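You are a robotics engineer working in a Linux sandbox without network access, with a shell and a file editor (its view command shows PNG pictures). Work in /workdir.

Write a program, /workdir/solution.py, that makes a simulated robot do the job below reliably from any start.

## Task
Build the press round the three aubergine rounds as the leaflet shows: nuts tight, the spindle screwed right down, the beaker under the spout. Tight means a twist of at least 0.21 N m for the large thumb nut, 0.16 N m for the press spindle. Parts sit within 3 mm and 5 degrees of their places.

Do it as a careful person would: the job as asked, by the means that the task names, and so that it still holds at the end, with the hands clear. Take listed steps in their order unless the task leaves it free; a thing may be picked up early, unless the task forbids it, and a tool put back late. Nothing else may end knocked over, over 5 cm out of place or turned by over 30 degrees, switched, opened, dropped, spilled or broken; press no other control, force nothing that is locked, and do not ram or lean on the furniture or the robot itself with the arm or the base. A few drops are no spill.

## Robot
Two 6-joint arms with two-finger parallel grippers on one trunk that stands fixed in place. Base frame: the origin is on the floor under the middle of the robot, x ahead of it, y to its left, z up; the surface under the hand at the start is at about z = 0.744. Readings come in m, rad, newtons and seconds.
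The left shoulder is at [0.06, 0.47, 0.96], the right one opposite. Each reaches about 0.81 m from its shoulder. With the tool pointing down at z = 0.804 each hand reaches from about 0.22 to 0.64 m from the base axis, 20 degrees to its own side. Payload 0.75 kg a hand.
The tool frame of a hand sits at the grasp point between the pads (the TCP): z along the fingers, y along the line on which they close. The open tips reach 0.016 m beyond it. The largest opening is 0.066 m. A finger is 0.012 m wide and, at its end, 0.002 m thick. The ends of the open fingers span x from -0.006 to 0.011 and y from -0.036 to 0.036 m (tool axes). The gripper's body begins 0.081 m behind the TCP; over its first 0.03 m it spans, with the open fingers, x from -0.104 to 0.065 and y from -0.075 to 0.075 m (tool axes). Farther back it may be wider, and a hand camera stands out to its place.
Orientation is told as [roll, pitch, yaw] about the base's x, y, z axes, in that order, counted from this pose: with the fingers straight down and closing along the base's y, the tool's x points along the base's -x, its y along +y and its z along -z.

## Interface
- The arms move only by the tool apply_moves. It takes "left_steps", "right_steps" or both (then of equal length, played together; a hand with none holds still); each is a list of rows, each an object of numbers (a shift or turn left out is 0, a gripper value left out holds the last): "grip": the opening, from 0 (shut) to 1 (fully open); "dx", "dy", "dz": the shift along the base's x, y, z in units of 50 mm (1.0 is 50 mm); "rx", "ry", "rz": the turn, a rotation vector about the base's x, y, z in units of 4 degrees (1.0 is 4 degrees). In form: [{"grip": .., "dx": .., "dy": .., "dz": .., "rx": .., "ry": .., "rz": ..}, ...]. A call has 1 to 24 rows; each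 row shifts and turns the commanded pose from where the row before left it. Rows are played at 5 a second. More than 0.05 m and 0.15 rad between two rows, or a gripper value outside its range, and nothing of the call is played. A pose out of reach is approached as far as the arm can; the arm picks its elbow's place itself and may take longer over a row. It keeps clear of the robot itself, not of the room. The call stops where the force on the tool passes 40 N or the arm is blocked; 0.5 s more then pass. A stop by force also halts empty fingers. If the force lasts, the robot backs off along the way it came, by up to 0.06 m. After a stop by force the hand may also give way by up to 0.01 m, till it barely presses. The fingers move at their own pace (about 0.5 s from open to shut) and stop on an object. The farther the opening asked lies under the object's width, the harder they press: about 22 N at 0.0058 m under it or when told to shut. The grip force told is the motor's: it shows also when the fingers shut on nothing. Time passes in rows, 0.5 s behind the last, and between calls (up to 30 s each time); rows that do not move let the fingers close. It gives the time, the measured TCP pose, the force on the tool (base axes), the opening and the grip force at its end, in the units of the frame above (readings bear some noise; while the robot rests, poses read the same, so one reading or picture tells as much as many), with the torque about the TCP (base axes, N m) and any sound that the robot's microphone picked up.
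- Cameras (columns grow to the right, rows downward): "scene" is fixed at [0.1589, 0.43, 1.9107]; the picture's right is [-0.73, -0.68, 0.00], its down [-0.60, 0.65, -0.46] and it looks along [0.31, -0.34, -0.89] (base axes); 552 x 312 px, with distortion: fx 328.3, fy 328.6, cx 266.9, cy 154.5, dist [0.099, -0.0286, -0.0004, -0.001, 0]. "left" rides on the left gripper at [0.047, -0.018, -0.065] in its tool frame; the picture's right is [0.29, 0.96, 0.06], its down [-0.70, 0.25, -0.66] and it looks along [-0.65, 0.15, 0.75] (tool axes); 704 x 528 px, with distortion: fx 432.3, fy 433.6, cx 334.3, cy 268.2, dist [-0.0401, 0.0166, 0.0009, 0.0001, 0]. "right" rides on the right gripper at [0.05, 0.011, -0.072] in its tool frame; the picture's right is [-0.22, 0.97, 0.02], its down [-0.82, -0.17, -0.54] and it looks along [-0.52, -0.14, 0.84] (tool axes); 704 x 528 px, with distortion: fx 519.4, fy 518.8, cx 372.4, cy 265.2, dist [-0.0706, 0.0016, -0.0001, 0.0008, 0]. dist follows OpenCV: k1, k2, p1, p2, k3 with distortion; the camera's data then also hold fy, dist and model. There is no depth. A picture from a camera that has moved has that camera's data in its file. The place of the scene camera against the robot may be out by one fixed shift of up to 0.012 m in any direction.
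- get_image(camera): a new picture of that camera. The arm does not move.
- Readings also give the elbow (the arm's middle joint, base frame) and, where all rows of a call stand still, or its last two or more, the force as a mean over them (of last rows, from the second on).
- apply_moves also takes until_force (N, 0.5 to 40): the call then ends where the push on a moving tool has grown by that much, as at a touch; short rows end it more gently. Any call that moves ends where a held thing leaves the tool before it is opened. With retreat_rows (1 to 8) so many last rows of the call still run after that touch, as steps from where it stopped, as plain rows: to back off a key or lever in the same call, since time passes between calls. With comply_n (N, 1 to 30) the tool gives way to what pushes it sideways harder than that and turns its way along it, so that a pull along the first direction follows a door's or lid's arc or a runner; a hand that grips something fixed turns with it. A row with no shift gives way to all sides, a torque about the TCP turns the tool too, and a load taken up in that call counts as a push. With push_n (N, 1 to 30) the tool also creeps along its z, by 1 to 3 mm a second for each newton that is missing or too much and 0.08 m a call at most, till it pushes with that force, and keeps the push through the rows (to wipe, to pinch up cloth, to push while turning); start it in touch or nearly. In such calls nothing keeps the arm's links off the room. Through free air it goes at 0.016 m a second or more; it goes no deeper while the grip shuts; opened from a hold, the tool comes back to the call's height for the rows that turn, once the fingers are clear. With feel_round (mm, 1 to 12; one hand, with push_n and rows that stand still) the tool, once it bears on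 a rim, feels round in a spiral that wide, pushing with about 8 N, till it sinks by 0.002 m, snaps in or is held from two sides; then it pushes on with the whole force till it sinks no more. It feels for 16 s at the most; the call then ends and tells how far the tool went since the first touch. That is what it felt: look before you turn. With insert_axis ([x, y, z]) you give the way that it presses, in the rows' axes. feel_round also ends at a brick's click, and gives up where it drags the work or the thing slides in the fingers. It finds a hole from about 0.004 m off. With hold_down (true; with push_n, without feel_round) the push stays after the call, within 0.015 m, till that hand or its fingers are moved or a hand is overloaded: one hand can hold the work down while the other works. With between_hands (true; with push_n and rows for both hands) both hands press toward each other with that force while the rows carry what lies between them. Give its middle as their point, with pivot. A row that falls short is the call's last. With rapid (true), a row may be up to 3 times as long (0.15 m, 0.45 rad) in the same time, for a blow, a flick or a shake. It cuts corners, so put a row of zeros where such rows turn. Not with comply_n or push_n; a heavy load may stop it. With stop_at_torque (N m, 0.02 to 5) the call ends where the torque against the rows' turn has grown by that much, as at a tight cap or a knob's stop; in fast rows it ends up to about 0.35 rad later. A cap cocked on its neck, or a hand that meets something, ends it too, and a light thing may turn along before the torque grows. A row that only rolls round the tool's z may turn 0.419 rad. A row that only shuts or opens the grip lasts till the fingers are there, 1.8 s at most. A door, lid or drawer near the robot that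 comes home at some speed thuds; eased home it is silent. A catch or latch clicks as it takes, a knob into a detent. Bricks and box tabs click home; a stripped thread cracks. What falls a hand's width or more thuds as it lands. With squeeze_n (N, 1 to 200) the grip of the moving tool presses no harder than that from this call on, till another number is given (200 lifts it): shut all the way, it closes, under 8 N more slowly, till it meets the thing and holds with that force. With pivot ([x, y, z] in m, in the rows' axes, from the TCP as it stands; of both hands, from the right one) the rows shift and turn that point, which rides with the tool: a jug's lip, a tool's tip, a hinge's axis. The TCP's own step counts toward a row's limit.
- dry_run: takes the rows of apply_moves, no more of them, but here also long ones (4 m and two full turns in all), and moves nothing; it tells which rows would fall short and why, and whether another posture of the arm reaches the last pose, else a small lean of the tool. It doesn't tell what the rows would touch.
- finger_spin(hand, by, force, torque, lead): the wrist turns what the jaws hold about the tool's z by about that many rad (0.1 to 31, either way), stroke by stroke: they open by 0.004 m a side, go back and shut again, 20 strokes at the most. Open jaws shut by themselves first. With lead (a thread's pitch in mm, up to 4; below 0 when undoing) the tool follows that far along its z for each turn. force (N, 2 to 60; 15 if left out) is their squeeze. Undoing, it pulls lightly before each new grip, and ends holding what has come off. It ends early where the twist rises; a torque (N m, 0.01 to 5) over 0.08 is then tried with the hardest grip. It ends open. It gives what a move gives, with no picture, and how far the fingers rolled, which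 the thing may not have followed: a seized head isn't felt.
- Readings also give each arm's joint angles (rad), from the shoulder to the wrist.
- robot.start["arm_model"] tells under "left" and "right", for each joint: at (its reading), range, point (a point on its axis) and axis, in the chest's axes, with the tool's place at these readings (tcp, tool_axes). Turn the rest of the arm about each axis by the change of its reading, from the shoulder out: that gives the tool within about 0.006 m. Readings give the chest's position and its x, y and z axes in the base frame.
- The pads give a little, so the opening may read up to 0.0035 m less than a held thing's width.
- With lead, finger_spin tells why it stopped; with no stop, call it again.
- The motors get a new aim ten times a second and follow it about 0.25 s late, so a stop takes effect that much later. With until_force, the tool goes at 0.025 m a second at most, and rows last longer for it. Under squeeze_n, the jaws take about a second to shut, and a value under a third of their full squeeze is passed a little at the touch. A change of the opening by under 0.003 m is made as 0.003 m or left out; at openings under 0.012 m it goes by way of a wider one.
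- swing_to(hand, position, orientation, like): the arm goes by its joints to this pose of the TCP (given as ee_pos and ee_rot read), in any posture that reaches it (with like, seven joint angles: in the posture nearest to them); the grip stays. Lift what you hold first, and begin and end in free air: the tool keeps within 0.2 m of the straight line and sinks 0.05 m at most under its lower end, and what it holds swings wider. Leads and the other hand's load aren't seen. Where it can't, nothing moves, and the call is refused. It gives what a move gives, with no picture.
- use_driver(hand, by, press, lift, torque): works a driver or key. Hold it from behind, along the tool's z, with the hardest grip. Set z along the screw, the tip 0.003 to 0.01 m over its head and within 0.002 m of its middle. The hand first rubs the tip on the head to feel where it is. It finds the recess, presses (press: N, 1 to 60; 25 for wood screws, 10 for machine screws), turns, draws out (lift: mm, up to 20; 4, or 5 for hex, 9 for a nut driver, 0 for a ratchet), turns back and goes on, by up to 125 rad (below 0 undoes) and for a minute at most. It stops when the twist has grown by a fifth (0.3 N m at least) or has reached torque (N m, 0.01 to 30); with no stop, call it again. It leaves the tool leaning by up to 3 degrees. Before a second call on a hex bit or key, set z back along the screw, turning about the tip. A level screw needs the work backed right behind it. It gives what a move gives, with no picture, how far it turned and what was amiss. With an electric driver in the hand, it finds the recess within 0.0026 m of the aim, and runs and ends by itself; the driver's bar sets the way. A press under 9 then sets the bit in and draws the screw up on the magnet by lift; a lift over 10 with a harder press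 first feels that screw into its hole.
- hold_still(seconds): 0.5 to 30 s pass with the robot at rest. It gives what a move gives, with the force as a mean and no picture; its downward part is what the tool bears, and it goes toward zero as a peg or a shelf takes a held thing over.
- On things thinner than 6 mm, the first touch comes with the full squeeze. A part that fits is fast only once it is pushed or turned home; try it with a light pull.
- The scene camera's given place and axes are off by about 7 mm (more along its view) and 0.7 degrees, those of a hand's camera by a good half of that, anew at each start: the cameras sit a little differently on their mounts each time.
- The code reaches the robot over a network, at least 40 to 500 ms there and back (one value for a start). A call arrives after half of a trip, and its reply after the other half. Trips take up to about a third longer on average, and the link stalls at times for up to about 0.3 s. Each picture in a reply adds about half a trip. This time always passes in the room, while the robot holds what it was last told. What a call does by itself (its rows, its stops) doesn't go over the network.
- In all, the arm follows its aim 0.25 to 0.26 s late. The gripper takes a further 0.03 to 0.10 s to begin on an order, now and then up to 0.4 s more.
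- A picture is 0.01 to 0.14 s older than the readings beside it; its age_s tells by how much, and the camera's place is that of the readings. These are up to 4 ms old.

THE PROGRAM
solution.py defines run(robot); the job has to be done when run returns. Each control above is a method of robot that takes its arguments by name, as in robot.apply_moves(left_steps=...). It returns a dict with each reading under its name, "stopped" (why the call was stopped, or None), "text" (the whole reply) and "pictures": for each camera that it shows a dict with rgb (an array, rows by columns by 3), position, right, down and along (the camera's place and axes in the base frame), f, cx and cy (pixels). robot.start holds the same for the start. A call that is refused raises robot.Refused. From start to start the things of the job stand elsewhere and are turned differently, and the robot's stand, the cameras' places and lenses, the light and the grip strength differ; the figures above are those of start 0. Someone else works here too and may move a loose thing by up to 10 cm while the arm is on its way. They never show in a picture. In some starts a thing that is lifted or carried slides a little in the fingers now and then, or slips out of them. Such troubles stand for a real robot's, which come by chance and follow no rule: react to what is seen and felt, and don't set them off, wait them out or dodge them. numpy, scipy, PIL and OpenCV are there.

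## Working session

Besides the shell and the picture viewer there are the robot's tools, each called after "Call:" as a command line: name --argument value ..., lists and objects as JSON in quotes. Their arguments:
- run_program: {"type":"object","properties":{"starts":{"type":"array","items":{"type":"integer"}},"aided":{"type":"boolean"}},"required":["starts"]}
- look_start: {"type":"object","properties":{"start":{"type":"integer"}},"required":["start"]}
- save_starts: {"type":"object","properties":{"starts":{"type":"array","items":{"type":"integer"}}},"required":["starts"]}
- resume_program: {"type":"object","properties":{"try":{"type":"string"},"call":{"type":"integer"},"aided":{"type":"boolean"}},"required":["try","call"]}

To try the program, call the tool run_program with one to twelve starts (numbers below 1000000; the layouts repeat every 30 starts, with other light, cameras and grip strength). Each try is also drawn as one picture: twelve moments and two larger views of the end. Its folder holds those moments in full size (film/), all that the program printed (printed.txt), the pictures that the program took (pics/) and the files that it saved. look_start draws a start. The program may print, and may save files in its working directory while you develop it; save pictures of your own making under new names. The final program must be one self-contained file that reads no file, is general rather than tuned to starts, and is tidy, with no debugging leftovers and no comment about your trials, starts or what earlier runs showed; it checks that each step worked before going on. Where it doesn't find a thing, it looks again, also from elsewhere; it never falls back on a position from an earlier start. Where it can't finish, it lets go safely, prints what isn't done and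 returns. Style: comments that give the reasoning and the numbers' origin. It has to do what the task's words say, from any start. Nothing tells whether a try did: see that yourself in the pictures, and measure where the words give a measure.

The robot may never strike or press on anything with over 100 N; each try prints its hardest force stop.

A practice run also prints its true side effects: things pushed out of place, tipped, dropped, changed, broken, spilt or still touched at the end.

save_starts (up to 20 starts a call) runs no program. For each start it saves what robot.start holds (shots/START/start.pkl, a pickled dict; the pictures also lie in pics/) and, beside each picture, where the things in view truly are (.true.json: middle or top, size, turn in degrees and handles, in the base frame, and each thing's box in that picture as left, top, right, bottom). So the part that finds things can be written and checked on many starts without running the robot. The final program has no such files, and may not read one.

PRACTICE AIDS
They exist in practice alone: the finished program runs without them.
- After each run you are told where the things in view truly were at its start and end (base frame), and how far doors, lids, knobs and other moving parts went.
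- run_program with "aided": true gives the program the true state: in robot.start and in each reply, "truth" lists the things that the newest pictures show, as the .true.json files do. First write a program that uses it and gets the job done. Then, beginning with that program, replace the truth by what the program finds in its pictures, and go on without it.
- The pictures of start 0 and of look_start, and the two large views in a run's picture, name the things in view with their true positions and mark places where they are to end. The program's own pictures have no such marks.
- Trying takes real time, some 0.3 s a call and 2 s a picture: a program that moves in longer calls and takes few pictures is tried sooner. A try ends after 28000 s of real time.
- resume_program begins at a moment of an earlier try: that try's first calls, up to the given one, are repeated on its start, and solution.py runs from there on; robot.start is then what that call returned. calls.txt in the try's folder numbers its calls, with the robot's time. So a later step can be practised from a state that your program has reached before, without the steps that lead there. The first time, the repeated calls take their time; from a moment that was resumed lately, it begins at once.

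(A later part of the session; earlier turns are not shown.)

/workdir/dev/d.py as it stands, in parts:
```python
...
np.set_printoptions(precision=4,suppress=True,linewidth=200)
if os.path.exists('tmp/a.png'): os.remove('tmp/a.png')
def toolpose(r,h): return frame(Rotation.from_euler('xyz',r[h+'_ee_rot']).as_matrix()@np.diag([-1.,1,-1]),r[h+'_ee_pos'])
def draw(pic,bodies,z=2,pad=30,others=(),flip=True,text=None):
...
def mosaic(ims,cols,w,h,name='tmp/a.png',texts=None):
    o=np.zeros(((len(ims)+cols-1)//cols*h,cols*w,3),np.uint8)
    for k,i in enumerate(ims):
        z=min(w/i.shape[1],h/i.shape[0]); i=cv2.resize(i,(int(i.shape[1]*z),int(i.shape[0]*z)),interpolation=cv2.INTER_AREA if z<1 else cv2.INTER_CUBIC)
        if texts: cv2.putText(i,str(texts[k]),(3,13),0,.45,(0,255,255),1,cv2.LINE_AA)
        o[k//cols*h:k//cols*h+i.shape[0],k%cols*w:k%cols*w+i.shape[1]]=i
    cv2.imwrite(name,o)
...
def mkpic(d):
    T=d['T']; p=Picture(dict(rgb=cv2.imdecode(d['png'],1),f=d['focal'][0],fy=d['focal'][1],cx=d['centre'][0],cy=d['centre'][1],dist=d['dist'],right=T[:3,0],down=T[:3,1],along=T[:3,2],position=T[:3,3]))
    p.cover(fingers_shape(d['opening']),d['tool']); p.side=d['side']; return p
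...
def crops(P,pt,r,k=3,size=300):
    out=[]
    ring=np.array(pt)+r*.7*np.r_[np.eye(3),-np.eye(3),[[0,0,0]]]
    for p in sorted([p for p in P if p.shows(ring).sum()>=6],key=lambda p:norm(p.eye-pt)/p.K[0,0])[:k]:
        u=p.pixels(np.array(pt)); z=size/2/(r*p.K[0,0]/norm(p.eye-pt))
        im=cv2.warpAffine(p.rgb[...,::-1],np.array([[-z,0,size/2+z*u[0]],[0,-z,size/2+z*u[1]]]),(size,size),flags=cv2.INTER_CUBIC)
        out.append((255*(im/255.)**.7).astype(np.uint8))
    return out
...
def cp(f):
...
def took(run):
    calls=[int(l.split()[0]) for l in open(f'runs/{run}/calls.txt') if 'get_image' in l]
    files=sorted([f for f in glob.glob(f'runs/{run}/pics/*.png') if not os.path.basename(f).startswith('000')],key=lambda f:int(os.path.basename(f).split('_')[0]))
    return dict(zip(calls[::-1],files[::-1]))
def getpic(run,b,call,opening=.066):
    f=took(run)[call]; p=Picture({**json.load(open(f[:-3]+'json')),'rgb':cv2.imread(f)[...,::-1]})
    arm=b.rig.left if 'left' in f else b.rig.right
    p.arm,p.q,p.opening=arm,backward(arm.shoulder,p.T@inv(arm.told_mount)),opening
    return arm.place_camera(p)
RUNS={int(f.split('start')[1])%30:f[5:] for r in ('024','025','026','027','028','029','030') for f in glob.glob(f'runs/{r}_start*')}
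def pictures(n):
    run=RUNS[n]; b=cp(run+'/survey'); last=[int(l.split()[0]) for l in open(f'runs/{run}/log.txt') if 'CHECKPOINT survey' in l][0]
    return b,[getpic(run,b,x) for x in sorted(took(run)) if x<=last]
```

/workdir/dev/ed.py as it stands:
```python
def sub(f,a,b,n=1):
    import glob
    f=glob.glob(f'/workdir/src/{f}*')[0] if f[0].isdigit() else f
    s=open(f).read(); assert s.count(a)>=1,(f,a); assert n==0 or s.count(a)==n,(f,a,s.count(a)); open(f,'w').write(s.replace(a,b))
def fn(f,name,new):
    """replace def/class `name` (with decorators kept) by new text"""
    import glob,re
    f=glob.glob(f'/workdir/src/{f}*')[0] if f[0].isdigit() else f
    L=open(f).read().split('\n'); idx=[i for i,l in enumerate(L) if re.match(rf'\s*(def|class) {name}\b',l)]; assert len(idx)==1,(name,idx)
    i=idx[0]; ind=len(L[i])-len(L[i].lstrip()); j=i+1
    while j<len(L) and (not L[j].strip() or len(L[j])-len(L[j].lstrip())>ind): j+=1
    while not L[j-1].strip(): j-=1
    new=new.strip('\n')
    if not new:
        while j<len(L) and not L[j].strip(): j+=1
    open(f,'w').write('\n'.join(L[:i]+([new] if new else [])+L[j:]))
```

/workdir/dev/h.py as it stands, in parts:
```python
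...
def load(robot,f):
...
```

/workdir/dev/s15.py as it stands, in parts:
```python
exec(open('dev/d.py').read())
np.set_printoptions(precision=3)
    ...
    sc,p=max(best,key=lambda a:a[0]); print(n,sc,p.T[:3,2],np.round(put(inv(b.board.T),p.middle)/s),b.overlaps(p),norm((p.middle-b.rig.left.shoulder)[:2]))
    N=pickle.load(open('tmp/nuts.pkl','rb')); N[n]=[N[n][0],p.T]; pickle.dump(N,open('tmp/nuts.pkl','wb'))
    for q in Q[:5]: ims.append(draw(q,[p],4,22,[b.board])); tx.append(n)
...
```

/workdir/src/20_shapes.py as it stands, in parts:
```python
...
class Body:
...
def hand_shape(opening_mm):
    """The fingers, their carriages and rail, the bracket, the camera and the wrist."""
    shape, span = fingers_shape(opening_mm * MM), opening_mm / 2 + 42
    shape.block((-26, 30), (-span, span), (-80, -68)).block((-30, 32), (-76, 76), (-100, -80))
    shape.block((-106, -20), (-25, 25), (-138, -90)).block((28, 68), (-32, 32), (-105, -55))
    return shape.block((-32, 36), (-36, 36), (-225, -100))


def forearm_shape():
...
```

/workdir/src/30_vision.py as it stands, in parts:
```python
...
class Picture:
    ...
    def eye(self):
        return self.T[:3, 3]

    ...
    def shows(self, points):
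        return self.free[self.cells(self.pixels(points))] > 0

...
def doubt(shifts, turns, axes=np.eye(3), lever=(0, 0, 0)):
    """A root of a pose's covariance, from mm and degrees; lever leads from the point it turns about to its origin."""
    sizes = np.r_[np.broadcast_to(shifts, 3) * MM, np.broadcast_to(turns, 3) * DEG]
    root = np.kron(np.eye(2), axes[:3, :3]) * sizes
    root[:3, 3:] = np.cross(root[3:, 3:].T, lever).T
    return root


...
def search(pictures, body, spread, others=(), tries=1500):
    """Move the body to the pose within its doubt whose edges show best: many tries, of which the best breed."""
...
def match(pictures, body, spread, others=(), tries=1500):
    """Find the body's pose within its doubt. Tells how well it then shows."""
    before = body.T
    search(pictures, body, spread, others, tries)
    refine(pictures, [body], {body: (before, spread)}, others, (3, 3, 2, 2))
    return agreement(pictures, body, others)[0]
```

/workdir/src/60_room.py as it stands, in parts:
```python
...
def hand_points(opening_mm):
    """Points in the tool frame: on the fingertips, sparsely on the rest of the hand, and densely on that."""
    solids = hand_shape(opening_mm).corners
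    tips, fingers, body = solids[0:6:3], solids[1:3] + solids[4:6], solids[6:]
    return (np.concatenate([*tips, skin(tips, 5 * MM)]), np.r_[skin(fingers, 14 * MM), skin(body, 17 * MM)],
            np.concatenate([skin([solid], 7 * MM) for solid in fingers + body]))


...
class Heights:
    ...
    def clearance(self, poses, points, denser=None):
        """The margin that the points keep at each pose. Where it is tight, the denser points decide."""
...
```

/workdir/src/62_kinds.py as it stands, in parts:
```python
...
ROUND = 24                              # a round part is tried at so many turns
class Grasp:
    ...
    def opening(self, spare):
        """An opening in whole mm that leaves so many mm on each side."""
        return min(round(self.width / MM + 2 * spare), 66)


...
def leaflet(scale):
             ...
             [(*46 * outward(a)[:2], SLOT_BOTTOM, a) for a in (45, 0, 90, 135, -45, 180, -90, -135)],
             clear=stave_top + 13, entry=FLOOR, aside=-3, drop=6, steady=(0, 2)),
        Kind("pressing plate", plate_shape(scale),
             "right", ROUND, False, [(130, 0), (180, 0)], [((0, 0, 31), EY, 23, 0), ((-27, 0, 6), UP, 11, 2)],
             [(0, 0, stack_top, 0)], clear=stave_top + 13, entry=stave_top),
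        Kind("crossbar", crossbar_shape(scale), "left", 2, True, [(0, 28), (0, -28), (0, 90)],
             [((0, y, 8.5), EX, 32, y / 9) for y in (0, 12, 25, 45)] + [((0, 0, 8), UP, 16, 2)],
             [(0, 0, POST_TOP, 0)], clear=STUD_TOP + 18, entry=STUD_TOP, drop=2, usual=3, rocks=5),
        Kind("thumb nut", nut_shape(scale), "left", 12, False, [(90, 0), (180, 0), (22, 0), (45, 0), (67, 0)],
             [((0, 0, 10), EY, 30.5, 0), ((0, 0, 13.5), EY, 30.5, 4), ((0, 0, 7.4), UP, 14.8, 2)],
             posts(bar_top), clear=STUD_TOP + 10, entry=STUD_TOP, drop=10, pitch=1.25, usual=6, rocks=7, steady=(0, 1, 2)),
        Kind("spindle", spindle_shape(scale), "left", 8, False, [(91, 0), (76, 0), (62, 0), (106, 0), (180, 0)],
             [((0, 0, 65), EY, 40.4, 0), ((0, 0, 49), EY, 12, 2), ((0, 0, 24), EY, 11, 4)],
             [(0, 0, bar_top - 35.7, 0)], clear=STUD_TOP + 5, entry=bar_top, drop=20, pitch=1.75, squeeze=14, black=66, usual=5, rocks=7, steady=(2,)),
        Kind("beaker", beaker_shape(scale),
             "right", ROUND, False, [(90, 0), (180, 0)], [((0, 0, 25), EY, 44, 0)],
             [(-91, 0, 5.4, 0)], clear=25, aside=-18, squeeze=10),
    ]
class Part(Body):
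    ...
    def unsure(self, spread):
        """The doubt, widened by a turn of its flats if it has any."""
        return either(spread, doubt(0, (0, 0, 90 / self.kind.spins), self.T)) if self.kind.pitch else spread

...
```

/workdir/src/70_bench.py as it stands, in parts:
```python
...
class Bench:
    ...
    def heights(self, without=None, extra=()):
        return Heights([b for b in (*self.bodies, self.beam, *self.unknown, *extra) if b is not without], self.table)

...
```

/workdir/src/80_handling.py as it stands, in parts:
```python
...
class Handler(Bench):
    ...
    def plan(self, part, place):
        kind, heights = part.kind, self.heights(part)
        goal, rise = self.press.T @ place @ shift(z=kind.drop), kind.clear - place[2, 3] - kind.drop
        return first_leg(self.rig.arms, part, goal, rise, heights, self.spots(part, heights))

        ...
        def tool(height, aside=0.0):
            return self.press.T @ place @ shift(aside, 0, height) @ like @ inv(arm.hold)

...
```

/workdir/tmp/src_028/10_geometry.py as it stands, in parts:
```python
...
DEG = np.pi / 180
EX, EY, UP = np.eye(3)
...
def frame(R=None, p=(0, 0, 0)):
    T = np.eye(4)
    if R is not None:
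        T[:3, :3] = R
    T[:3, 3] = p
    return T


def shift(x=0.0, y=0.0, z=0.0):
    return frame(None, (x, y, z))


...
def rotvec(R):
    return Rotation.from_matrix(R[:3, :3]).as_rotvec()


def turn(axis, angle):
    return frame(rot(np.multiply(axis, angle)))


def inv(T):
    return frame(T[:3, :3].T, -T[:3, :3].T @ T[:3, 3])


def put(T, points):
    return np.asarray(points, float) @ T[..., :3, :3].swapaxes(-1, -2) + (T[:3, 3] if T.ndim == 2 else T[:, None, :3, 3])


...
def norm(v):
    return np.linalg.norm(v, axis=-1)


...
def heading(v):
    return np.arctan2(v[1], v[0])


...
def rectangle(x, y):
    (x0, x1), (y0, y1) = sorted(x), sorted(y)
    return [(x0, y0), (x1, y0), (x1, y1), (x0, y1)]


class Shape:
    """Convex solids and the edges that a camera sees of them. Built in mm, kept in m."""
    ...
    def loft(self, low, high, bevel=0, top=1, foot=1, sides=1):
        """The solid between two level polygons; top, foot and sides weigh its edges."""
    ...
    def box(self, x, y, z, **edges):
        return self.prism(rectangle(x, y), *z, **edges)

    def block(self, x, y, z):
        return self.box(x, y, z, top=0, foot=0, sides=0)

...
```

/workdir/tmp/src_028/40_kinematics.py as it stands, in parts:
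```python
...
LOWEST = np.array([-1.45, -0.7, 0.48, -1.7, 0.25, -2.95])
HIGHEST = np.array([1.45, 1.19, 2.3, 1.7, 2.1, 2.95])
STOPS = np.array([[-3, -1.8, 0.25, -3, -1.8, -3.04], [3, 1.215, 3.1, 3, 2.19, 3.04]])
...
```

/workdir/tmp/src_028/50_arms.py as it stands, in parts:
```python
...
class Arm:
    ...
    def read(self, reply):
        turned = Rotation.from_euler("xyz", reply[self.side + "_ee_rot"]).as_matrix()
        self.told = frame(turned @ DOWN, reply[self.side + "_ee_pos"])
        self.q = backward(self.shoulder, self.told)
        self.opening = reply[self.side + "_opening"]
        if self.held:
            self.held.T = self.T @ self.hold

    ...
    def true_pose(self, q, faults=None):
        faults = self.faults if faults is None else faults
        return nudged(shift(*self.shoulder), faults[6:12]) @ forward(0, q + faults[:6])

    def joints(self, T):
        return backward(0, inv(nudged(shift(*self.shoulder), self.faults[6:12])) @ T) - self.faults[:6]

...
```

```bash
cd /workdir; cat dev/s15.py; cat > dev/w2.py <<'E'
exec(open('dev/d.py').read())
np.set_printoptions(precision=2)
N=pickle.load(open('tmp/nuts.pkl','rb'))
ims=[];tx=[]
for n,T in N.items():
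    b,P=pictures(n); k=b.kinds[6]; p=Part(k,T); s=b.board.shape.mm
    rel=inv(b.board.T)@T; sh=put(inv(b.board.T),b.rig.left.shoulder); m=put(rel,k.middle)
    print(n,'s',round(s*1000,3),'mid',m/s,'axis',rel[:3,2],'d',round(norm((m-sh)[:2]),3),'dir',round(heading(m-sh)/DEG),'dz',round((m-sh)[2],3),'dR',round(norm((p.middle-b.rig.right.shoulder)[:2]),3))
    c=crops(P,p.middle,.06,2); ims+=c; tx+=[n]*len(c)
mosaic(ims,4,300,300,texts=tx)
E
python dev/w2.py
```

```text
exec(open('dev/d.py').read())
np.set_printoptions(precision=3)
ims=[];tx=[]
for n,c in ((21,(208,256,2)),(11,(208,285,2))):
    b,P=pictures(n); P=[q for q in P[14:] if q.arm.side=='left']; s=b.board.shape.mm
    k=b.kinds[6]; c=put(b.board.T,np.array(c)*s); b.parts=[p for p in b.parts if p.kind is not k]
    Q=sorted([q for q in P if q.shows(c+.02*np.r_[np.eye(3),-np.eye(3)]).all()],key=lambda q:norm(q.eye-c))
    plan=Plan(P[:12],np.array([c])); 
    print([(round(float(sc),2),np.round(put(inv(b.board.T),put(T,k.middle))/s),T[:3,2]) for sc,T in plan.places(k,k.rests,np.linspace(b.table,b.board.T[2,3],3),4)])
    best=[]
    for r in k.rests:
        for yaw in (70,90,110,-90):
            p=Part(k,shift(*c[:2],b.table)@turn(UP,yaw*DEG)@r); best.append((match(Q[:5],p,doubt(4,10,lever=p.T[:3,3]-p.middle),[b.board]),p))
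    sc,p=max(best,key=lambda a:a[0]); print(n,sc,p.T[:3,2],np.round(put(inv(b.board.T),p.middle)/s),b.overlaps(p),norm((p.middle-b.rig.left.shoulder)[:2]))
    N=pickle.load(open('tmp/nuts.pkl','rb')); N[n]=[N[n][0],p.T]; pickle.dump(N,open('tmp/nuts.pkl','wb'))
    for q in Q[:5]: ims.append(draw(q,[p],4,22,[b.board])); tx.append(n)
b,P=pictures(13); p=[p for p in b.parts if p.kind is b.kinds[7]][0]
for q in sorted([q for q in P if q.shows(p.sample()).mean()>.8],key=lambda q:norm(q.eye-p.middle))[:5]: ims.append(draw(q,[p],3,22,[b.board])); tx.append(round(agreement([q],p,[b.board])[0],2))
mosaic(ims,5,290,290,texts=tx)Traceback (most recent call last):
  File "/workdir/dev/w2.py", line 8, in <module>
    print(n,'s',round(s*1000,3),'mid',m/s,'axis',rel[:3,2],'d',round(norm((m-sh)[:2]),3),'dir',round(heading(m-sh)/DEG),'dz',round((m-sh)[2],3),'dR',round(norm((p.middle-b.rig.right.shoulder)[:2]),3))
                                                               ~~~~~^^^^^^^^^^^^^^^^^^^^
TypeError: type numpy.ndarray doesn't define __round__ method
```

View /workdir/tmp/a.png

```text
The path /workdir/tmp/a.png does not exist. Please provide a valid path.
```

```bash
cd /workdir; sed -i 's/^    b,P=pictures(n); k=b.kinds\[6\]; p=Part(k,T)/    T=max(T,key=lambda T:T[0,3]); b,P=pictures(n); k=b.kinds[6]; p=Part(k,T)/' dev/w2.py; python dev/w2.py
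```

```text
4 s 0.935 mid [159.94 258.81   7.21] axis [0. 0. 1.] d 0.712 dir -22 dz -0.196 dR 0.88
7 s 0.932 mid [212.36 335.08  -2.9 ] axis [0.37 0.   0.93] d 0.699 dir -15 dz -0.215 dR 1.004
11 s 0.948 mid [209.01 283.03   2.03] axis [0.77 0.01 0.63] d 0.727 dir -14 dz -0.196 dR 1.062
16 s 1.0 mid [212.13 253.6   -1.29] axis [ 0.36 -0.02  0.93] d 0.716 dir -9 dz -0.212 dR 1.095
17 s 0.932 mid [211.42 350.55  -2.14] axis [ 0.36 -0.    0.93] d 0.694 dir -8 dz -0.206 dR 1.076
21 s 0.935 mid [207.92 266.53   1.63] axis [ 0.76 -0.    0.66] d 0.672 dir -21 dz -0.205 dR 0.986
26 s 0.928 mid [211.26 323.81  -2.25] axis [ 0.37 -0.01  0.93] d 0.723 dir -9 dz -0.204 dR 1.062
28 s 0.983 mid [212.54 251.69  -5.47] axis [-0.    0.04  1.  ] d 0.706 dir -18 dz -0.221 dR 1.031
```

View /workdir/tmp/a.png

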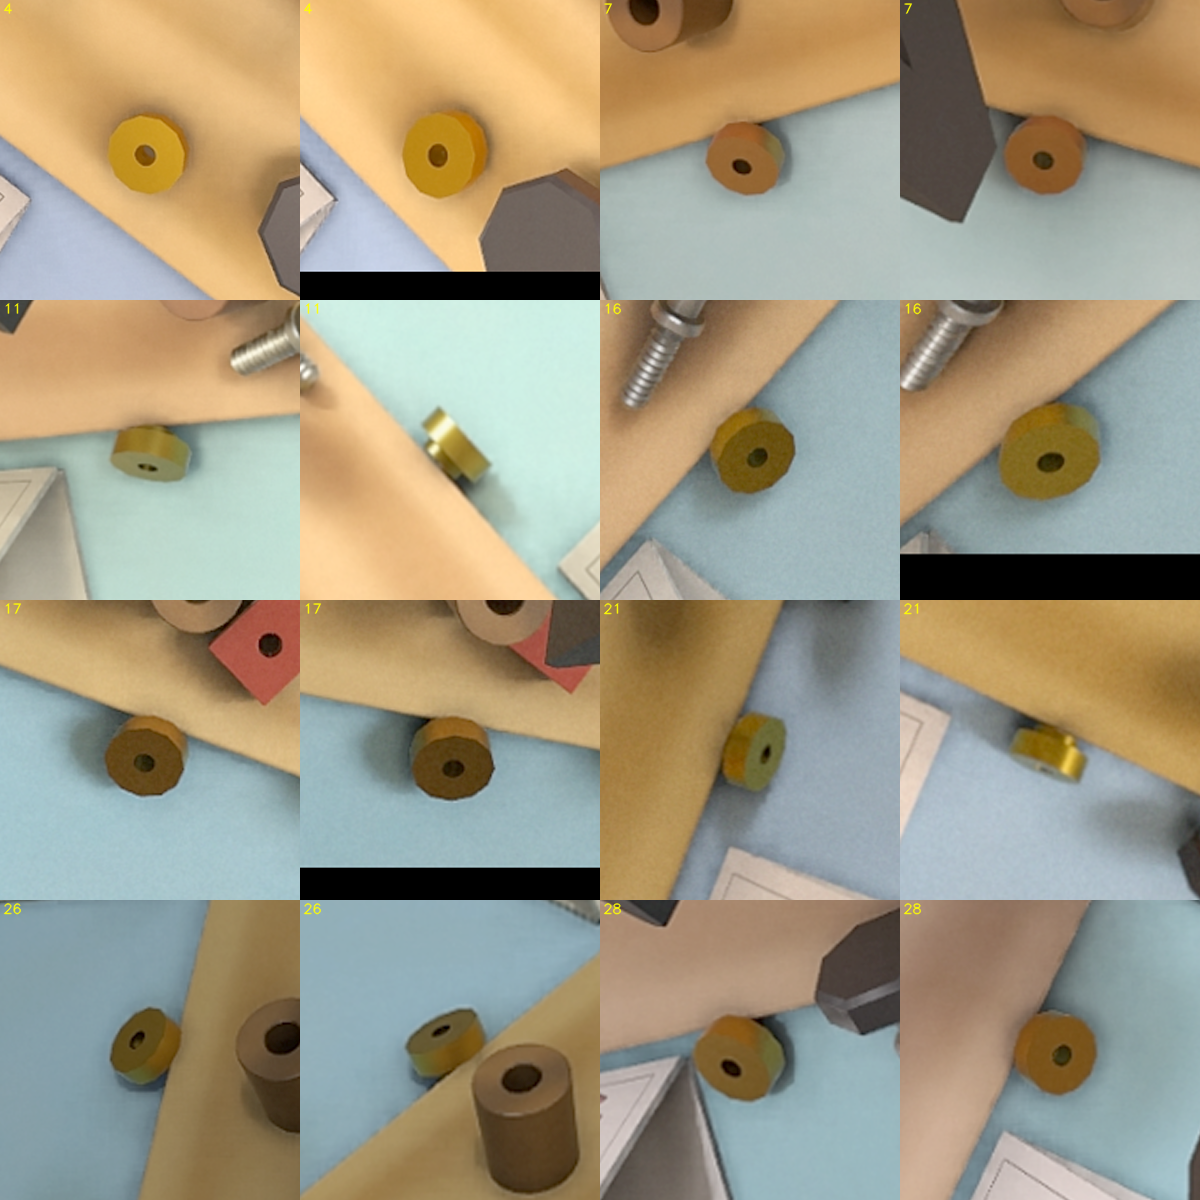

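```bash
cd /workdir; cat > dev/w3.py <<'E'
exec(open('dev/d.py').read())
np.set_printoptions(precision=1)
ims=[];tx=[]
for n in (0,1,2,3,5,7):
    run=f'031_start{n}'; b=cp(run+'/end'); tk=took(run); calls=sorted(tk); cands=[]
    print(n,[a.mount[:3,3]*1000 for a in b.rig.arms],[a.told_mount[:3,3]*1000 for a in b.rig.arms])
    def pose(c):
        d=json.load(open(tk[c][:-3]+'json')); return frame(np.c_[d['right'],d['down'],d['along']],d['position'])
    for c in calls:
        if c+1 in tk and ('left' in tk[c])!=('left' in tk[c+1]):
            A,B=pose(c),pose(c+1); r=put(inv(A),B[:3,3])
            if r[2]>.05 and abs(r[0]/r[2])<.55 and -.5<r[1]/r[2]<.45: cands.append((r[2],c))
    k=0
    for _,c in sorted(cands):
        p=getpic(run,b,c); o=getpic(run,b,c+1)
        if p.shows(o.eye+.02*np.r_[np.eye(3),-np.eye(3)]).mean()<.9: continue
        cube=Body(Shape().box((-12,12),(-12,12),(-24,0)),o.arm.true_pose(o.q)@o.arm.told_mount)
        p.rgb=(255*(p.rgb/255)**.6).astype(np.uint8)
        ims.append(draw(p,[cube],3,35)); tx.append(f'{n}:{c}'); k+=1
        if k==2: break
mosaic(ims,4,350,330,texts=tx)
E
python dev/w3.py
```

```text
0 [array([ 42.1, -16.7, -70.3]), array([ 50.2,  13.8, -74.6])] [array([ 47.3, -17.7, -65.8]), array([ 50.3,  11.2, -72.9])]
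1 [array([ 49.5,  -7.2, -63.9]), array([ 48.2,   8.4, -65. ])] [array([ 53.1,  -9.4, -71.6]), array([ 51.2,   8.4, -70.9])]
2 [array([ 56.9, -17.7, -71. ]), array([ 52.6,  17.1, -69.1])] [array([ 55.8, -16.7, -72. ]), array([ 51.8,  14.6, -71.4])]
3 [array([ 55.5, -11.5, -74.3]), array([ 48.1,  14.4, -63.1])] [array([ 54. , -11.8, -67.6]), array([ 51.1,  16.3, -67.7])]
5 [array([ 56.9, -10.2, -68.4]), array([ 59.7,  22.5, -75.3])] [array([ 55.4,  -8. , -72.7]), array([ 54.2,  20. , -70. ])]
7 [array([ 49.7, -12. , -70.9]), array([ 51.8,  12.5, -69.4])] [array([ 49.2, -14.4, -71.6]), array([ 51.5,  10.3, -72.2])]
```

View /workdir/tmp/a.png

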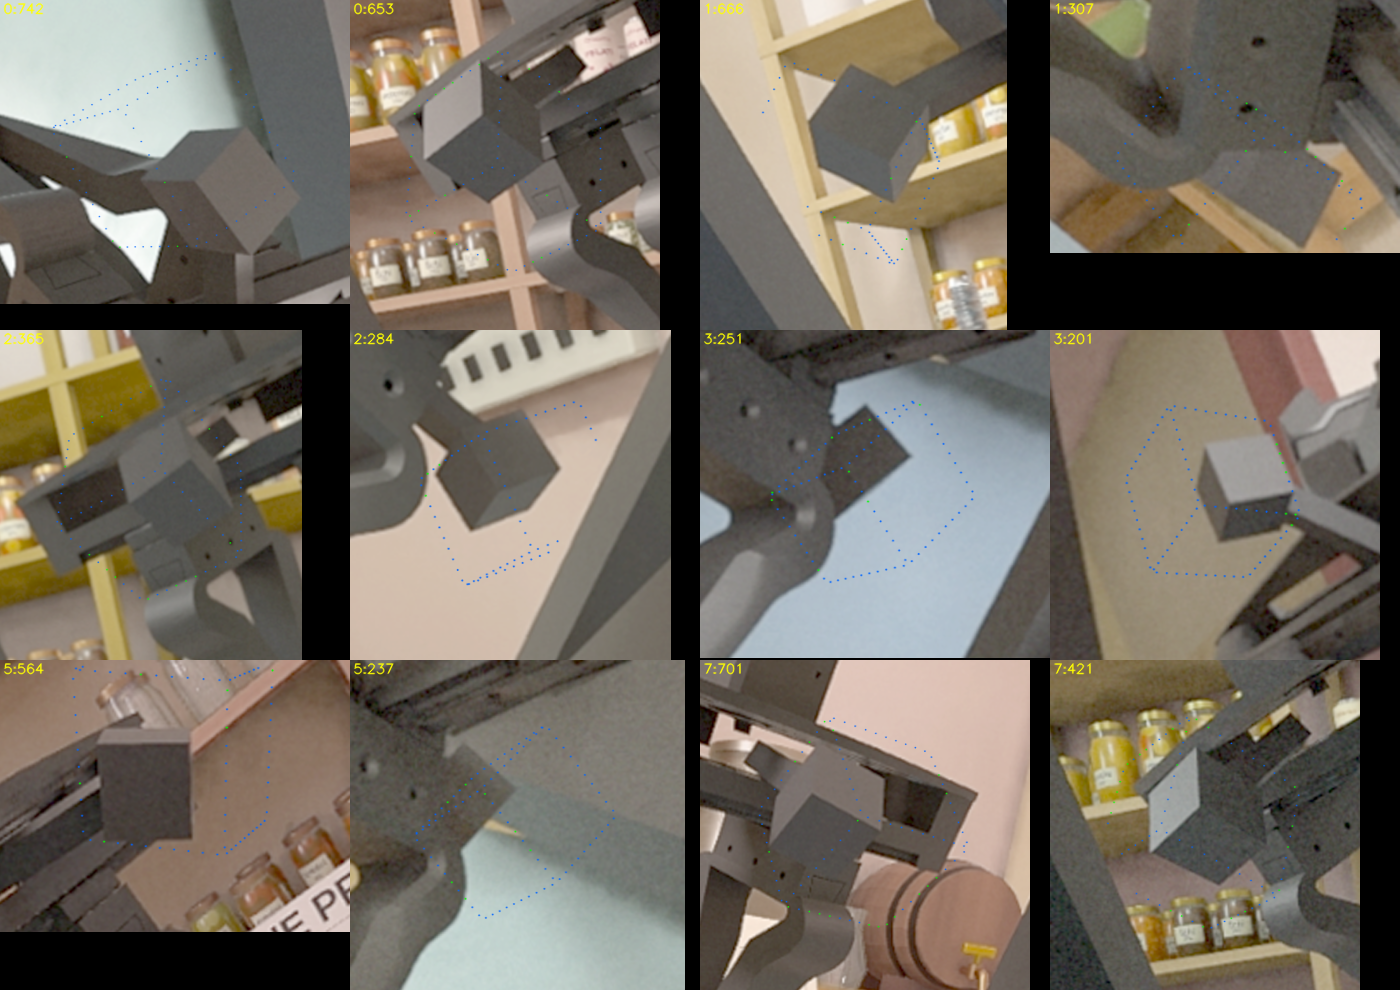

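```bash
cd /workdir; grep -n -A22 '^def search\|^def match\|^def doubt' src/*.py | cut -d- -f3- | cut -c1-170 | head -80; cat > dev/w3.py <<'E'
exec(open('dev/d.py').read())
np.set_printoptions(precision=1)
ims=[];tx=[]
for n in (0,1,2,3,5,7):
    run=f'031_start{n}'; b=cp(run+'/end'); tk=took(run); calls=sorted(tk); cands=[]
    def pose(c):
        d=json.load(open(tk[c][:-3]+'json')); return frame(np.c_[d['right'],d['down'],d['along']],d['position'])
    for c in calls:
        if c+1 in tk and 'right' in tk[c] and 'left' in tk[c+1]:
            A,B=pose(c),pose(c+1); r=put(inv(A),B[:3,3])
            if r[2]>.05 and abs(r[0]/r[2])<.55 and -.5<r[1]/r[2]<.45: cands.append((r[2],c))
    P=[]
    for _,c in sorted(cands):
        p=getpic(run,b,c); o=getpic(run,b,c+1)
        if p.shows(o.eye+.015*np.r_[np.eye(3),-np.eye(3)]).mean()<.9: continue
        p.T=inv(o.arm.true_pose(o.q))@p.T
        if p.eye[0]<0.03: continue
        P.append(p)
        if len(P)==5: break
    M=o.arm.told_mount; best=[]
    if not P: continue
    for h in (7.5,8.5):
        cube=Body(Shape().box((-h,h),(-h,h),(-h,h)),M@shift(z=-.008))
        search(P,cube,doubt(6,15),tries=30000); best.append((match(P,cube,doubt(2,6),[]),h,cube))
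    sc,h,cube=max(best,key=lambda a:a[0]); C=put(cube.T,cube.shape.corners[0])*1000
    print(n,len(P),round(sc,2),h,'lens',M[:3,3]*1000,'cube',cube.T[:3,3]*1000,'in cam',put(inv(M),cube.T[:3,3])*1000,C.min(0),C.max(0),round((C[:,0]+C[:,2]).max(),1))
    for p in P[:2]: p.rgb=(255*(p.rgb/255)**.6).astype(np.uint8); ims.append(draw(p,[cube],3,45)); tx.append(f'{n}')
mosaic(ims,4,300,280,texts=tx)
E
python dev/w3.py
```

```text
src/30_vision.py:163:def doubt(shifts, turns, axes=np.eye(3), lever=(0, 0, 0)):
    """A root of a pose's covariance, from mm and degrees; lever leads from the point it turns about to its origin."""
    sizes = np.r_[np.broadcast_to(shifts, 3) * MM, np.broadcast_to(turns, 3) * DEG]
    root = np.kron(np.eye(2), axes[:3, :3]) * sizes
    root[:3, 3:] = np.cross(root[3:, 3:].T, lever).T
    return root


def either(a, b):
    """The doubt that two doubts add up to."""
    return np.linalg.cholesky(a @ a.T + b @ b.T)


def crosswise(ways, weights):
    """Edges, given by their doubled directions, in two groups: along their main direction, and across it.

    Both have to show, or any straight line would pass for a long part.
    """
    along = (ways * np.conj((ways * weights).sum())).real > 0
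    return along, ~along


def agreement(pictures, body, others=()):

src/30_vision.py:196:def search(pictures, body, spread, others=(), tries=1500):
    """Move the body to the pose within its doubt whose edges show best: many tries, of which the best breed."""
    outlines = [Outline(picture, body, others).thin_out(260) for picture in pictures]
    count = sum(o.weight.sum() for o in outlines)
    if count < 5:
        return
    rates = [np.einsum("nkp,kj->jnp", o.picture.pixel_rates(o.points, body.T[:3, 3]), spread).reshape(6, -1)
             for o in outlines]
    stacked = np.hstack(rates)
    moved = 2 * stacked @ stacked.T / stacked.shape[1]
    random = np.random.default_rng(0)
    x = random.normal(size=(tries, 6))
    for level, px in ((0, 4), (0, 3), (1, 2), (1, 1.3), (1, 0.8), (2, 0.5), (2, 0.3)):
        score = sum(o.scores(np.float32(x @ J).reshape(len(x), -1, 2) + np.float32(o.pixels), level)
                    for o, J in zip(outlines, rates)) / count
        best = x[np.argsort(0.004 * (x * x).sum(1) - score)[:tries // 40]]
        step = np.linalg.cholesky(np.linalg.inv(3 * moved / px ** 2 + 6 * np.eye(6)))
        x = np.r_[best, np.repeat(best, 12, 0) + random.normal(size=(12 * len(best), 6)) @ step.T]
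    body.T = nudged(body.T, spread @ best[0])


def refine(pictures, bodies, priors, others=(), reaches=(5, 4, 3, 2, 2)):
    """Fit edges by least squares. priors maps each picture or body that may move to (pose, doubt).

src/30_vision.py:251:def match(pictures, body, spread, others=(), tries=1500):
    """Find the body's pose within its doubt. Tells how well it then shows."""
    before = body.T
    search(pictures, body, spread, others, tries)
    refine(pictures, [body], {body: (before, spread)}, others, (3, 3, 2, 2))
    return agreement(pictures, body, others)[0]
0 5 0.42 7.5 lens [ 47.3 -17.7 -65.8] cube [ 51.2 -12.4 -81.9] in cam [  5.1   9.3 -13.8] [ 38.4 -23.5 -93.4] [ 64.   -1.3 -70.5] -15.1
1 2 0.48 7.5 lens [ 53.1  -9.4 -71.6] cube [ 52.5 -14.1 -82.1] in cam [-5.1  6.3 -8.2] [ 39.7 -25.3 -93.5] [ 65.4  -2.9 -70.7] -14.0
2 5 0.39 7.5 lens [ 55.8 -16.7 -72. ] cube [ 51.9 -13.3 -81.9] in cam [ 2.1  9.6 -5.5] [ 39.  -24.4 -93.5] [ 64.7  -2.1 -70.4] -14.4
3 1 0.47 7.5 lens [ 54.  -11.8 -67.6] cube [ 49.8 -11.6 -81.9] in cam [-0.3 11.7 -9.3] [ 37.  -22.7 -93.4] [ 62.6  -0.5 -70.4] -16.5
5 1 0.65 7.5 lens [ 55.4  -8.  -72.7] cube [ 47.9 -17.1 -80.6] in cam [-10.1   9.4  -3.2] [ 35.1 -29.  -91.3] [ 60.8  -5.1 -69.9] -16.5
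7 5 0.39 7.5 lens [ 49.2 -14.4 -71.6] cube [ 52.1 -14.5 -82.3] in cam [  0.4   3.3 -10.5] [ 39.3 -25.5 -93.8] [ 64.9  -3.5 -70.8] -14.5
```

View /workdir/tmp/a.png

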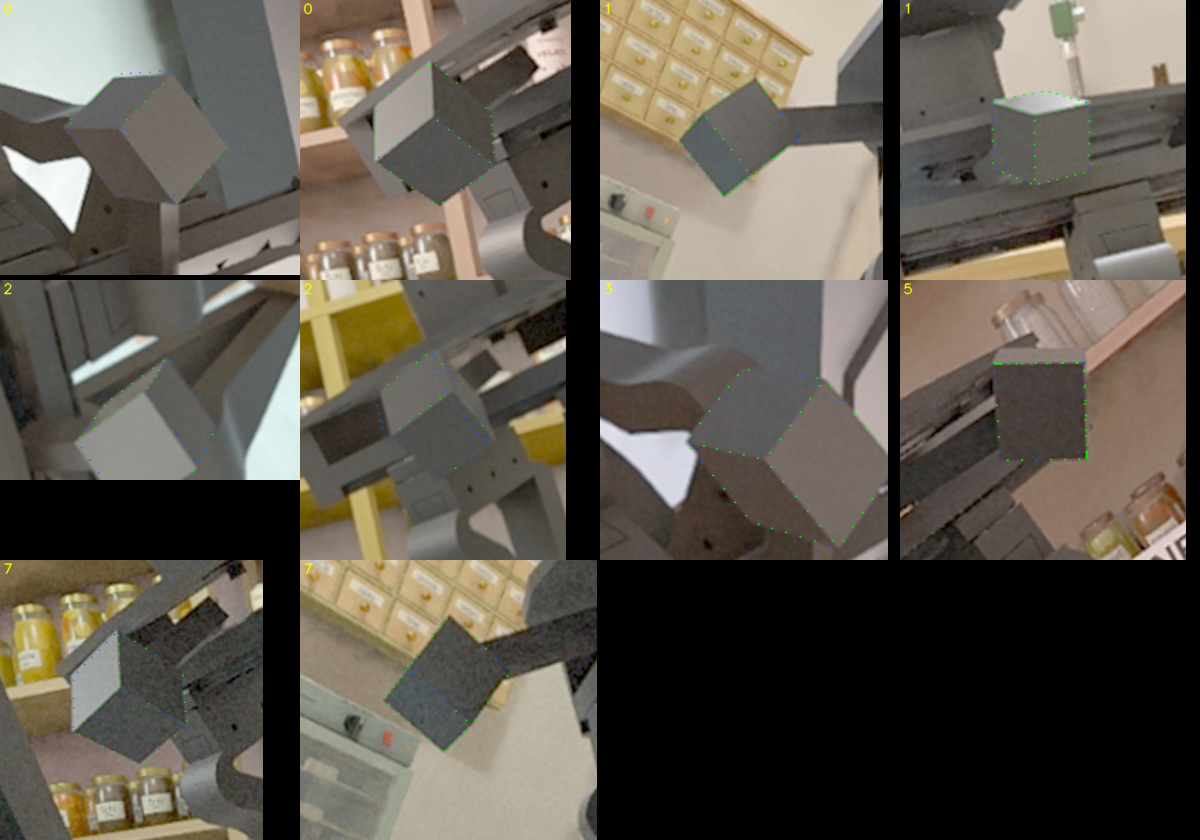

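```bash
cd /workdir; cp -r src tmp/src_031
cat > /tmp/e.py <<'E'
exec(open('/workdir/dev/ed.py').read())
sub('20','''    shape.block((-106, -20), (-25, 25), (-138, -90)).block((28, 68), (-32, 32), (-105, -55))
''','''    shape.block((-106, -20), (-25, 25), (-138, -90))
    camera = [[(*p, z) for p in rectangle((28, x), (-26, 26))] for x, z in ((40, -130), (67, -80), (56, -69))]
    shape.loft(*camera[:2], top=0, foot=0, sides=0).loft(*camera[1:], top=0, foot=0, sides=0)
''')
sub('40','1.45, 1.19, 2.3','1.45, 1.2, 2.3')
sub('62','"left", 12, False','"left", ROUND, False')
sub('62','''[((0, 0, 10), EY, 30.5, 0), ((0, 0, 13.5), EY, 30.5, 4), ((0, 0, 7.4), UP, 14.8, 2)],''',
 '''[((0, 0, 10), EY, 30.5, 0), ((0, 0, 7.4), UP, 14.8, 2), ((3, 0, 12.5), EY, 30.5, 3)],''')
sub('62','doubt(0, (0, 0, 90 / self.kind.spins), self.T)','doubt(0, (0, 0, 9), self.T)')
E
python /tmp/e.py; cat > dev/w4.py <<'E'
exec(open('dev/d.py').read())
np.set_printoptions(precision=2)
def note(*a,**k): pass
N=pickle.load(open('tmp/nuts.pkl','rb'))
def show(b,p,pl):
    k=p.kind; t=time.time(); leg=b.plan(p,pl); A=p.T@k.likes@leg.grasp.tool; sl=min(norm(rotvec(a[:3,:3].T@leg.pose[:3,:3])) for a in A)/DEG
    h=b.heights(p); hp=hand_points(leg.grasp.opening(5))
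    return f"{k.name[-3:]} d{norm((p.middle-leg.arm.shoulder)[:2]):.3f} c{leg.cost:.1f} {leg.arm.side[0]} w{leg.grasp.width*1000:.0f} own{leg.grasp.cost} ang{np.arccos(-leg.grasp.tool[2,2])/DEG:.0f} lean{np.arccos(-leg.pose[2,2])/DEG:.0f} sl{sl:.0f} {'RG' if leg.spot is not None else ''} q{leg.arm.joints(leg.pose)[1:5]} cl{h.clearance(leg.pose[None],hp[0])[0]},{h.clearance(leg.pose[None],*hp[1:])[0]} {time.time()-t:.0f}s"
for n in map(int,sys.argv[2:]):
    b=cp(RUNS[n]+'/survey'); s=b.board.shape.mm
    b.press.T=b.board.T@shift(-92*s,15*s)@turn(UP,10*DEG)
    b.parts=[p for p in b.parts if p.kind.pitch]
    if n in N: b.parts=[p for p in b.parts if p.kind is b.kinds[7]]+[Part(b.kinds[6],T) for T in N[n]]
    for k in b.kinds[:6]:
        for pl in k.places: q=Part(k,b.press.T@pl); q.place=pl; b.parts.append(q)
    i=0
    for k in b.kinds[6:8]:
        for p,pl in zip(sorted([p for p in b.parts if p.kind is k],key=lambda p:put(inv(b.board.T),p.middle)[0]),k.places):
            if str(i) in sys.argv[1]: print(n,show(b,p,pl),flush=True)
            p.T=b.press.T@pl; p.place=pl; i+=1
E
python dev/w4.py 1 4 7 11 16 & python dev/w4.py 1 17 21 26 28; wait
```

```text
17 nut d0.694 c8.8 l w28 own0 ang52 lean32 sl0  q[1.17 0.69 0.02 0.73] cl0.0,3.0 1s
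21 nut d0.672 c5.5 l w29 own0 ang75 lean26 sl0  q[1.15 0.71 0.21 0.9 ] cl1.5,12.0 1s
26 nut d0.723 c29.0 l w28 own3 ang60 lean42 sl6  q[ 1.19  0.72 -0.13  0.51] cl1.5,1.5 1s
28 nut d0.706 c11.5 l w30 own3 ang38 lean38 sl0  q[1.19 0.76 0.34 0.55] cl1.5,6.0 1sTraceback (most recent call last):
  File "/workdir/dev/w4.py", line 1, in <module>
    exec(open('dev/d.py').read())
    ~~~~^^^^^^^^^^^^^^^^^^^^^^^^^
  File "<string>", line 5, in <module>
FileNotFoundError: [Errno 2] No such file or directory: 'tmp/a.png'
```

```bash
cd /workdir; sed -i "s|^if os.path.exists('tmp/a.png'): os.remove('tmp/a.png')|os.system('rm -f tmp/a.png')|" dev/d.py; python dev/w4.py 1 4 7 11 16
```

```text
4 nut d0.712 c17.0 l w29 own3 ang60 lean60 sl0  q[1.18 0.88 1.27 0.65] cl3.0,1.5 1s
7 nut d0.699 c12.6 l w28 own3 ang60 lean39 sl8  q[1.1  0.92 0.29 0.48] cl1.5,6.0 1s
11 nut d0.727 c25.0 l w29 own3 ang98 lean49 sl16 RG q[1.15 0.82 0.46 0.36] cl1.5,1.5 4s
16 nut d0.716 c20.6 l w30 own3 ang60 lean41 sl16  q[1.18 0.76 0.05 0.5 ] cl0.0,3.0 1s
```

```bash
cd /workdir; cat > dev/sc.py <<'E'
import sys,glob,re,collections,numpy as np
np.set_printoptions(precision=2,linewidth=200)
out=collections.defaultdict(list); reg=[]
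for run in sys.argv[1:]:
  for f in sorted(glob.glob(f'runs/{run}_start*/log.txt')):
    L=open(f).read().split('\n'); st=f.split('start')[1].split('/')[0]
    for l,nx in zip(L,L[1:]):
        m=re.match(r'(\d+) \S+ followed (.*?) \[(.*?)\]',l)
        if m: out[m[2],'exam' if 'checked' in nx else 'loc' if 'glance' in nx else 'mis' if 'MISHAP' in nx else 'held'].append((max(map(float,m[3].split())),f'{st}:{m[1]}'))
        m=re.match(r'(\d+) \S+ press \[.*?\] \[(.*?)\]',l)
        if m:
            try: out['press',''].append((np.mean(list(map(float,m[2].replace(',',' ').split()))[:2]),f'{st}:{m[1]}'))
            except ValueError: pass
for k,v in sorted(out.items()):
    v.sort(); print(*k,len(v),f'med {v[len(v)//2][0]:.2f}',[f'{a:.2f}@{b}' for a,b in v[:3]])
E
python dev/sc.py 031; grep -h checked runs/031_start*/log.txt | awk '$4>1.3 && $4<5'; grep checked runs/031_start*/log.txt | awk '$5>2'
```

```text
aubergine round exam 24 med 0.66 ['0.60@1:186', '0.60@21:183', '0.62@21:221']
aubergine round held 25 med 0.65 ['0.60@22:157', '0.61@3:202', '0.62@3:168']
aubergine round loc 26 med 0.64 ['0.32@22:122', '0.57@2:114', '0.57@7:150']
beaker exam 1 med 0.59 ['0.59@0:1307']
beaker held 1 med 0.49 ['0.49@0:1291']
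beaker loc 1 med 0.56 ['0.56@0:1277']
crossbar exam 7 med 0.70 ['0.68@1:794', '0.70@0:829', '0.70@3:766']
crossbar held 14 med 0.68 ['0.56@0:819', '0.61@5:733', '0.65@0:813']
crossbar loc 7 med 0.74 ['0.72@21:736', '0.72@3:731', '0.73@7:719']
hoop exam 7 med 0.57 ['0.54@21:345', '0.56@5:347', '0.57@1:394']
hoop held 16 med 0.57 ['0.45@21:327', '0.50@21:334', '0.51@5:328']
hoop loc 9 med 0.62 ['0.52@7:305', '0.55@22:366', '0.59@5:309']
press  366 med 0.58 ['0.22@1:825', '0.22@1:825', '0.31@7:739']
pressing plate exam 7 med 0.58 ['0.53@21:732', '0.54@3:726', '0.58@1:749']
pressing plate held 7 med 0.48 ['0.43@1:735', '0.47@21:715', '0.47@3:708']
pressing plate loc 8 med 0.57 ['0.43@21:699', '0.45@7:686', '0.53@5:668']
sleeve exam 16 med 0.60 ['0.52@21:302', '0.53@3:263', '0.54@21:262']
sleeve held 37 med 0.56 ['0.42@22:275', '0.47@3:291', '0.49@1:270']
sleeve loc 18 med 0.63 ['0.59@2:228', '0.59@7:219', '0.60@21:228']
spindle exam 2 med 0.53 ['0.47@0:1249', '0.53@0:1165']
spindle held 2 med 0.46 ['0.45@0:1156', '0.46@0:1149']
spindle loc 1 med 0.49 ['0.49@0:1132']
stave exam 56 med 0.60 ['0.47@3:411', '0.48@1:596', '0.49@1:518']
stave held 120 med 0.53 ['0.32@2:498', '0.38@2:539', '0.39@2:610']
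stave loc 58 med 0.56 ['0.31@2:595', '0.39@21:640', '0.41@5:472']
thumb nut exam 10 med 0.65 ['0.61@0:1127', '0.61@0:871', '0.62@0:1004']
thumb nut held 10 med 0.54 ['0.50@5:790', '0.51@0:860', '0.52@21:796']
thumb nut loc 9 med 0.61 ['0.55@5:749', '0.57@5:776', '0.58@3:773']
1307 4170s checked 2.045 1.206 [ 0.9   1.53 -0.27] 
149 459s checked 1.422 0.117 [-0.27 -1.39  0.16] 
169 543s checked 1.333 0.133 [-0.47 -1.22  0.23] 
181 533s checked 2.076 0.051 [0.62 1.99 0.1 ] 
```

```bash
cd /workdir; ls runs/031_start0/film; python -c "
import cv2,numpy as np
a=cv2.imread('runs/031_start0/film.png')[720:840,250:370]
b=cv2.imread('runs/031_start2/film.png')[600:1000]
cv2.imwrite('tmp/a.png',np.vstack([np.hstack([cv2.resize(a,(640,640),interpolation=cv2.INTER_CUBIC),np.zeros((640,640,3),np.uint8)]),b]))"
```

```text
00_0s.png
01_48s.png
02_112s.png
03_262s.png
04_415s.png
05_647s.png
06_953s.png
07_1182s.png
08_1467s.png
09_1909s.png
10_2349s.png
11_2818s.png
```

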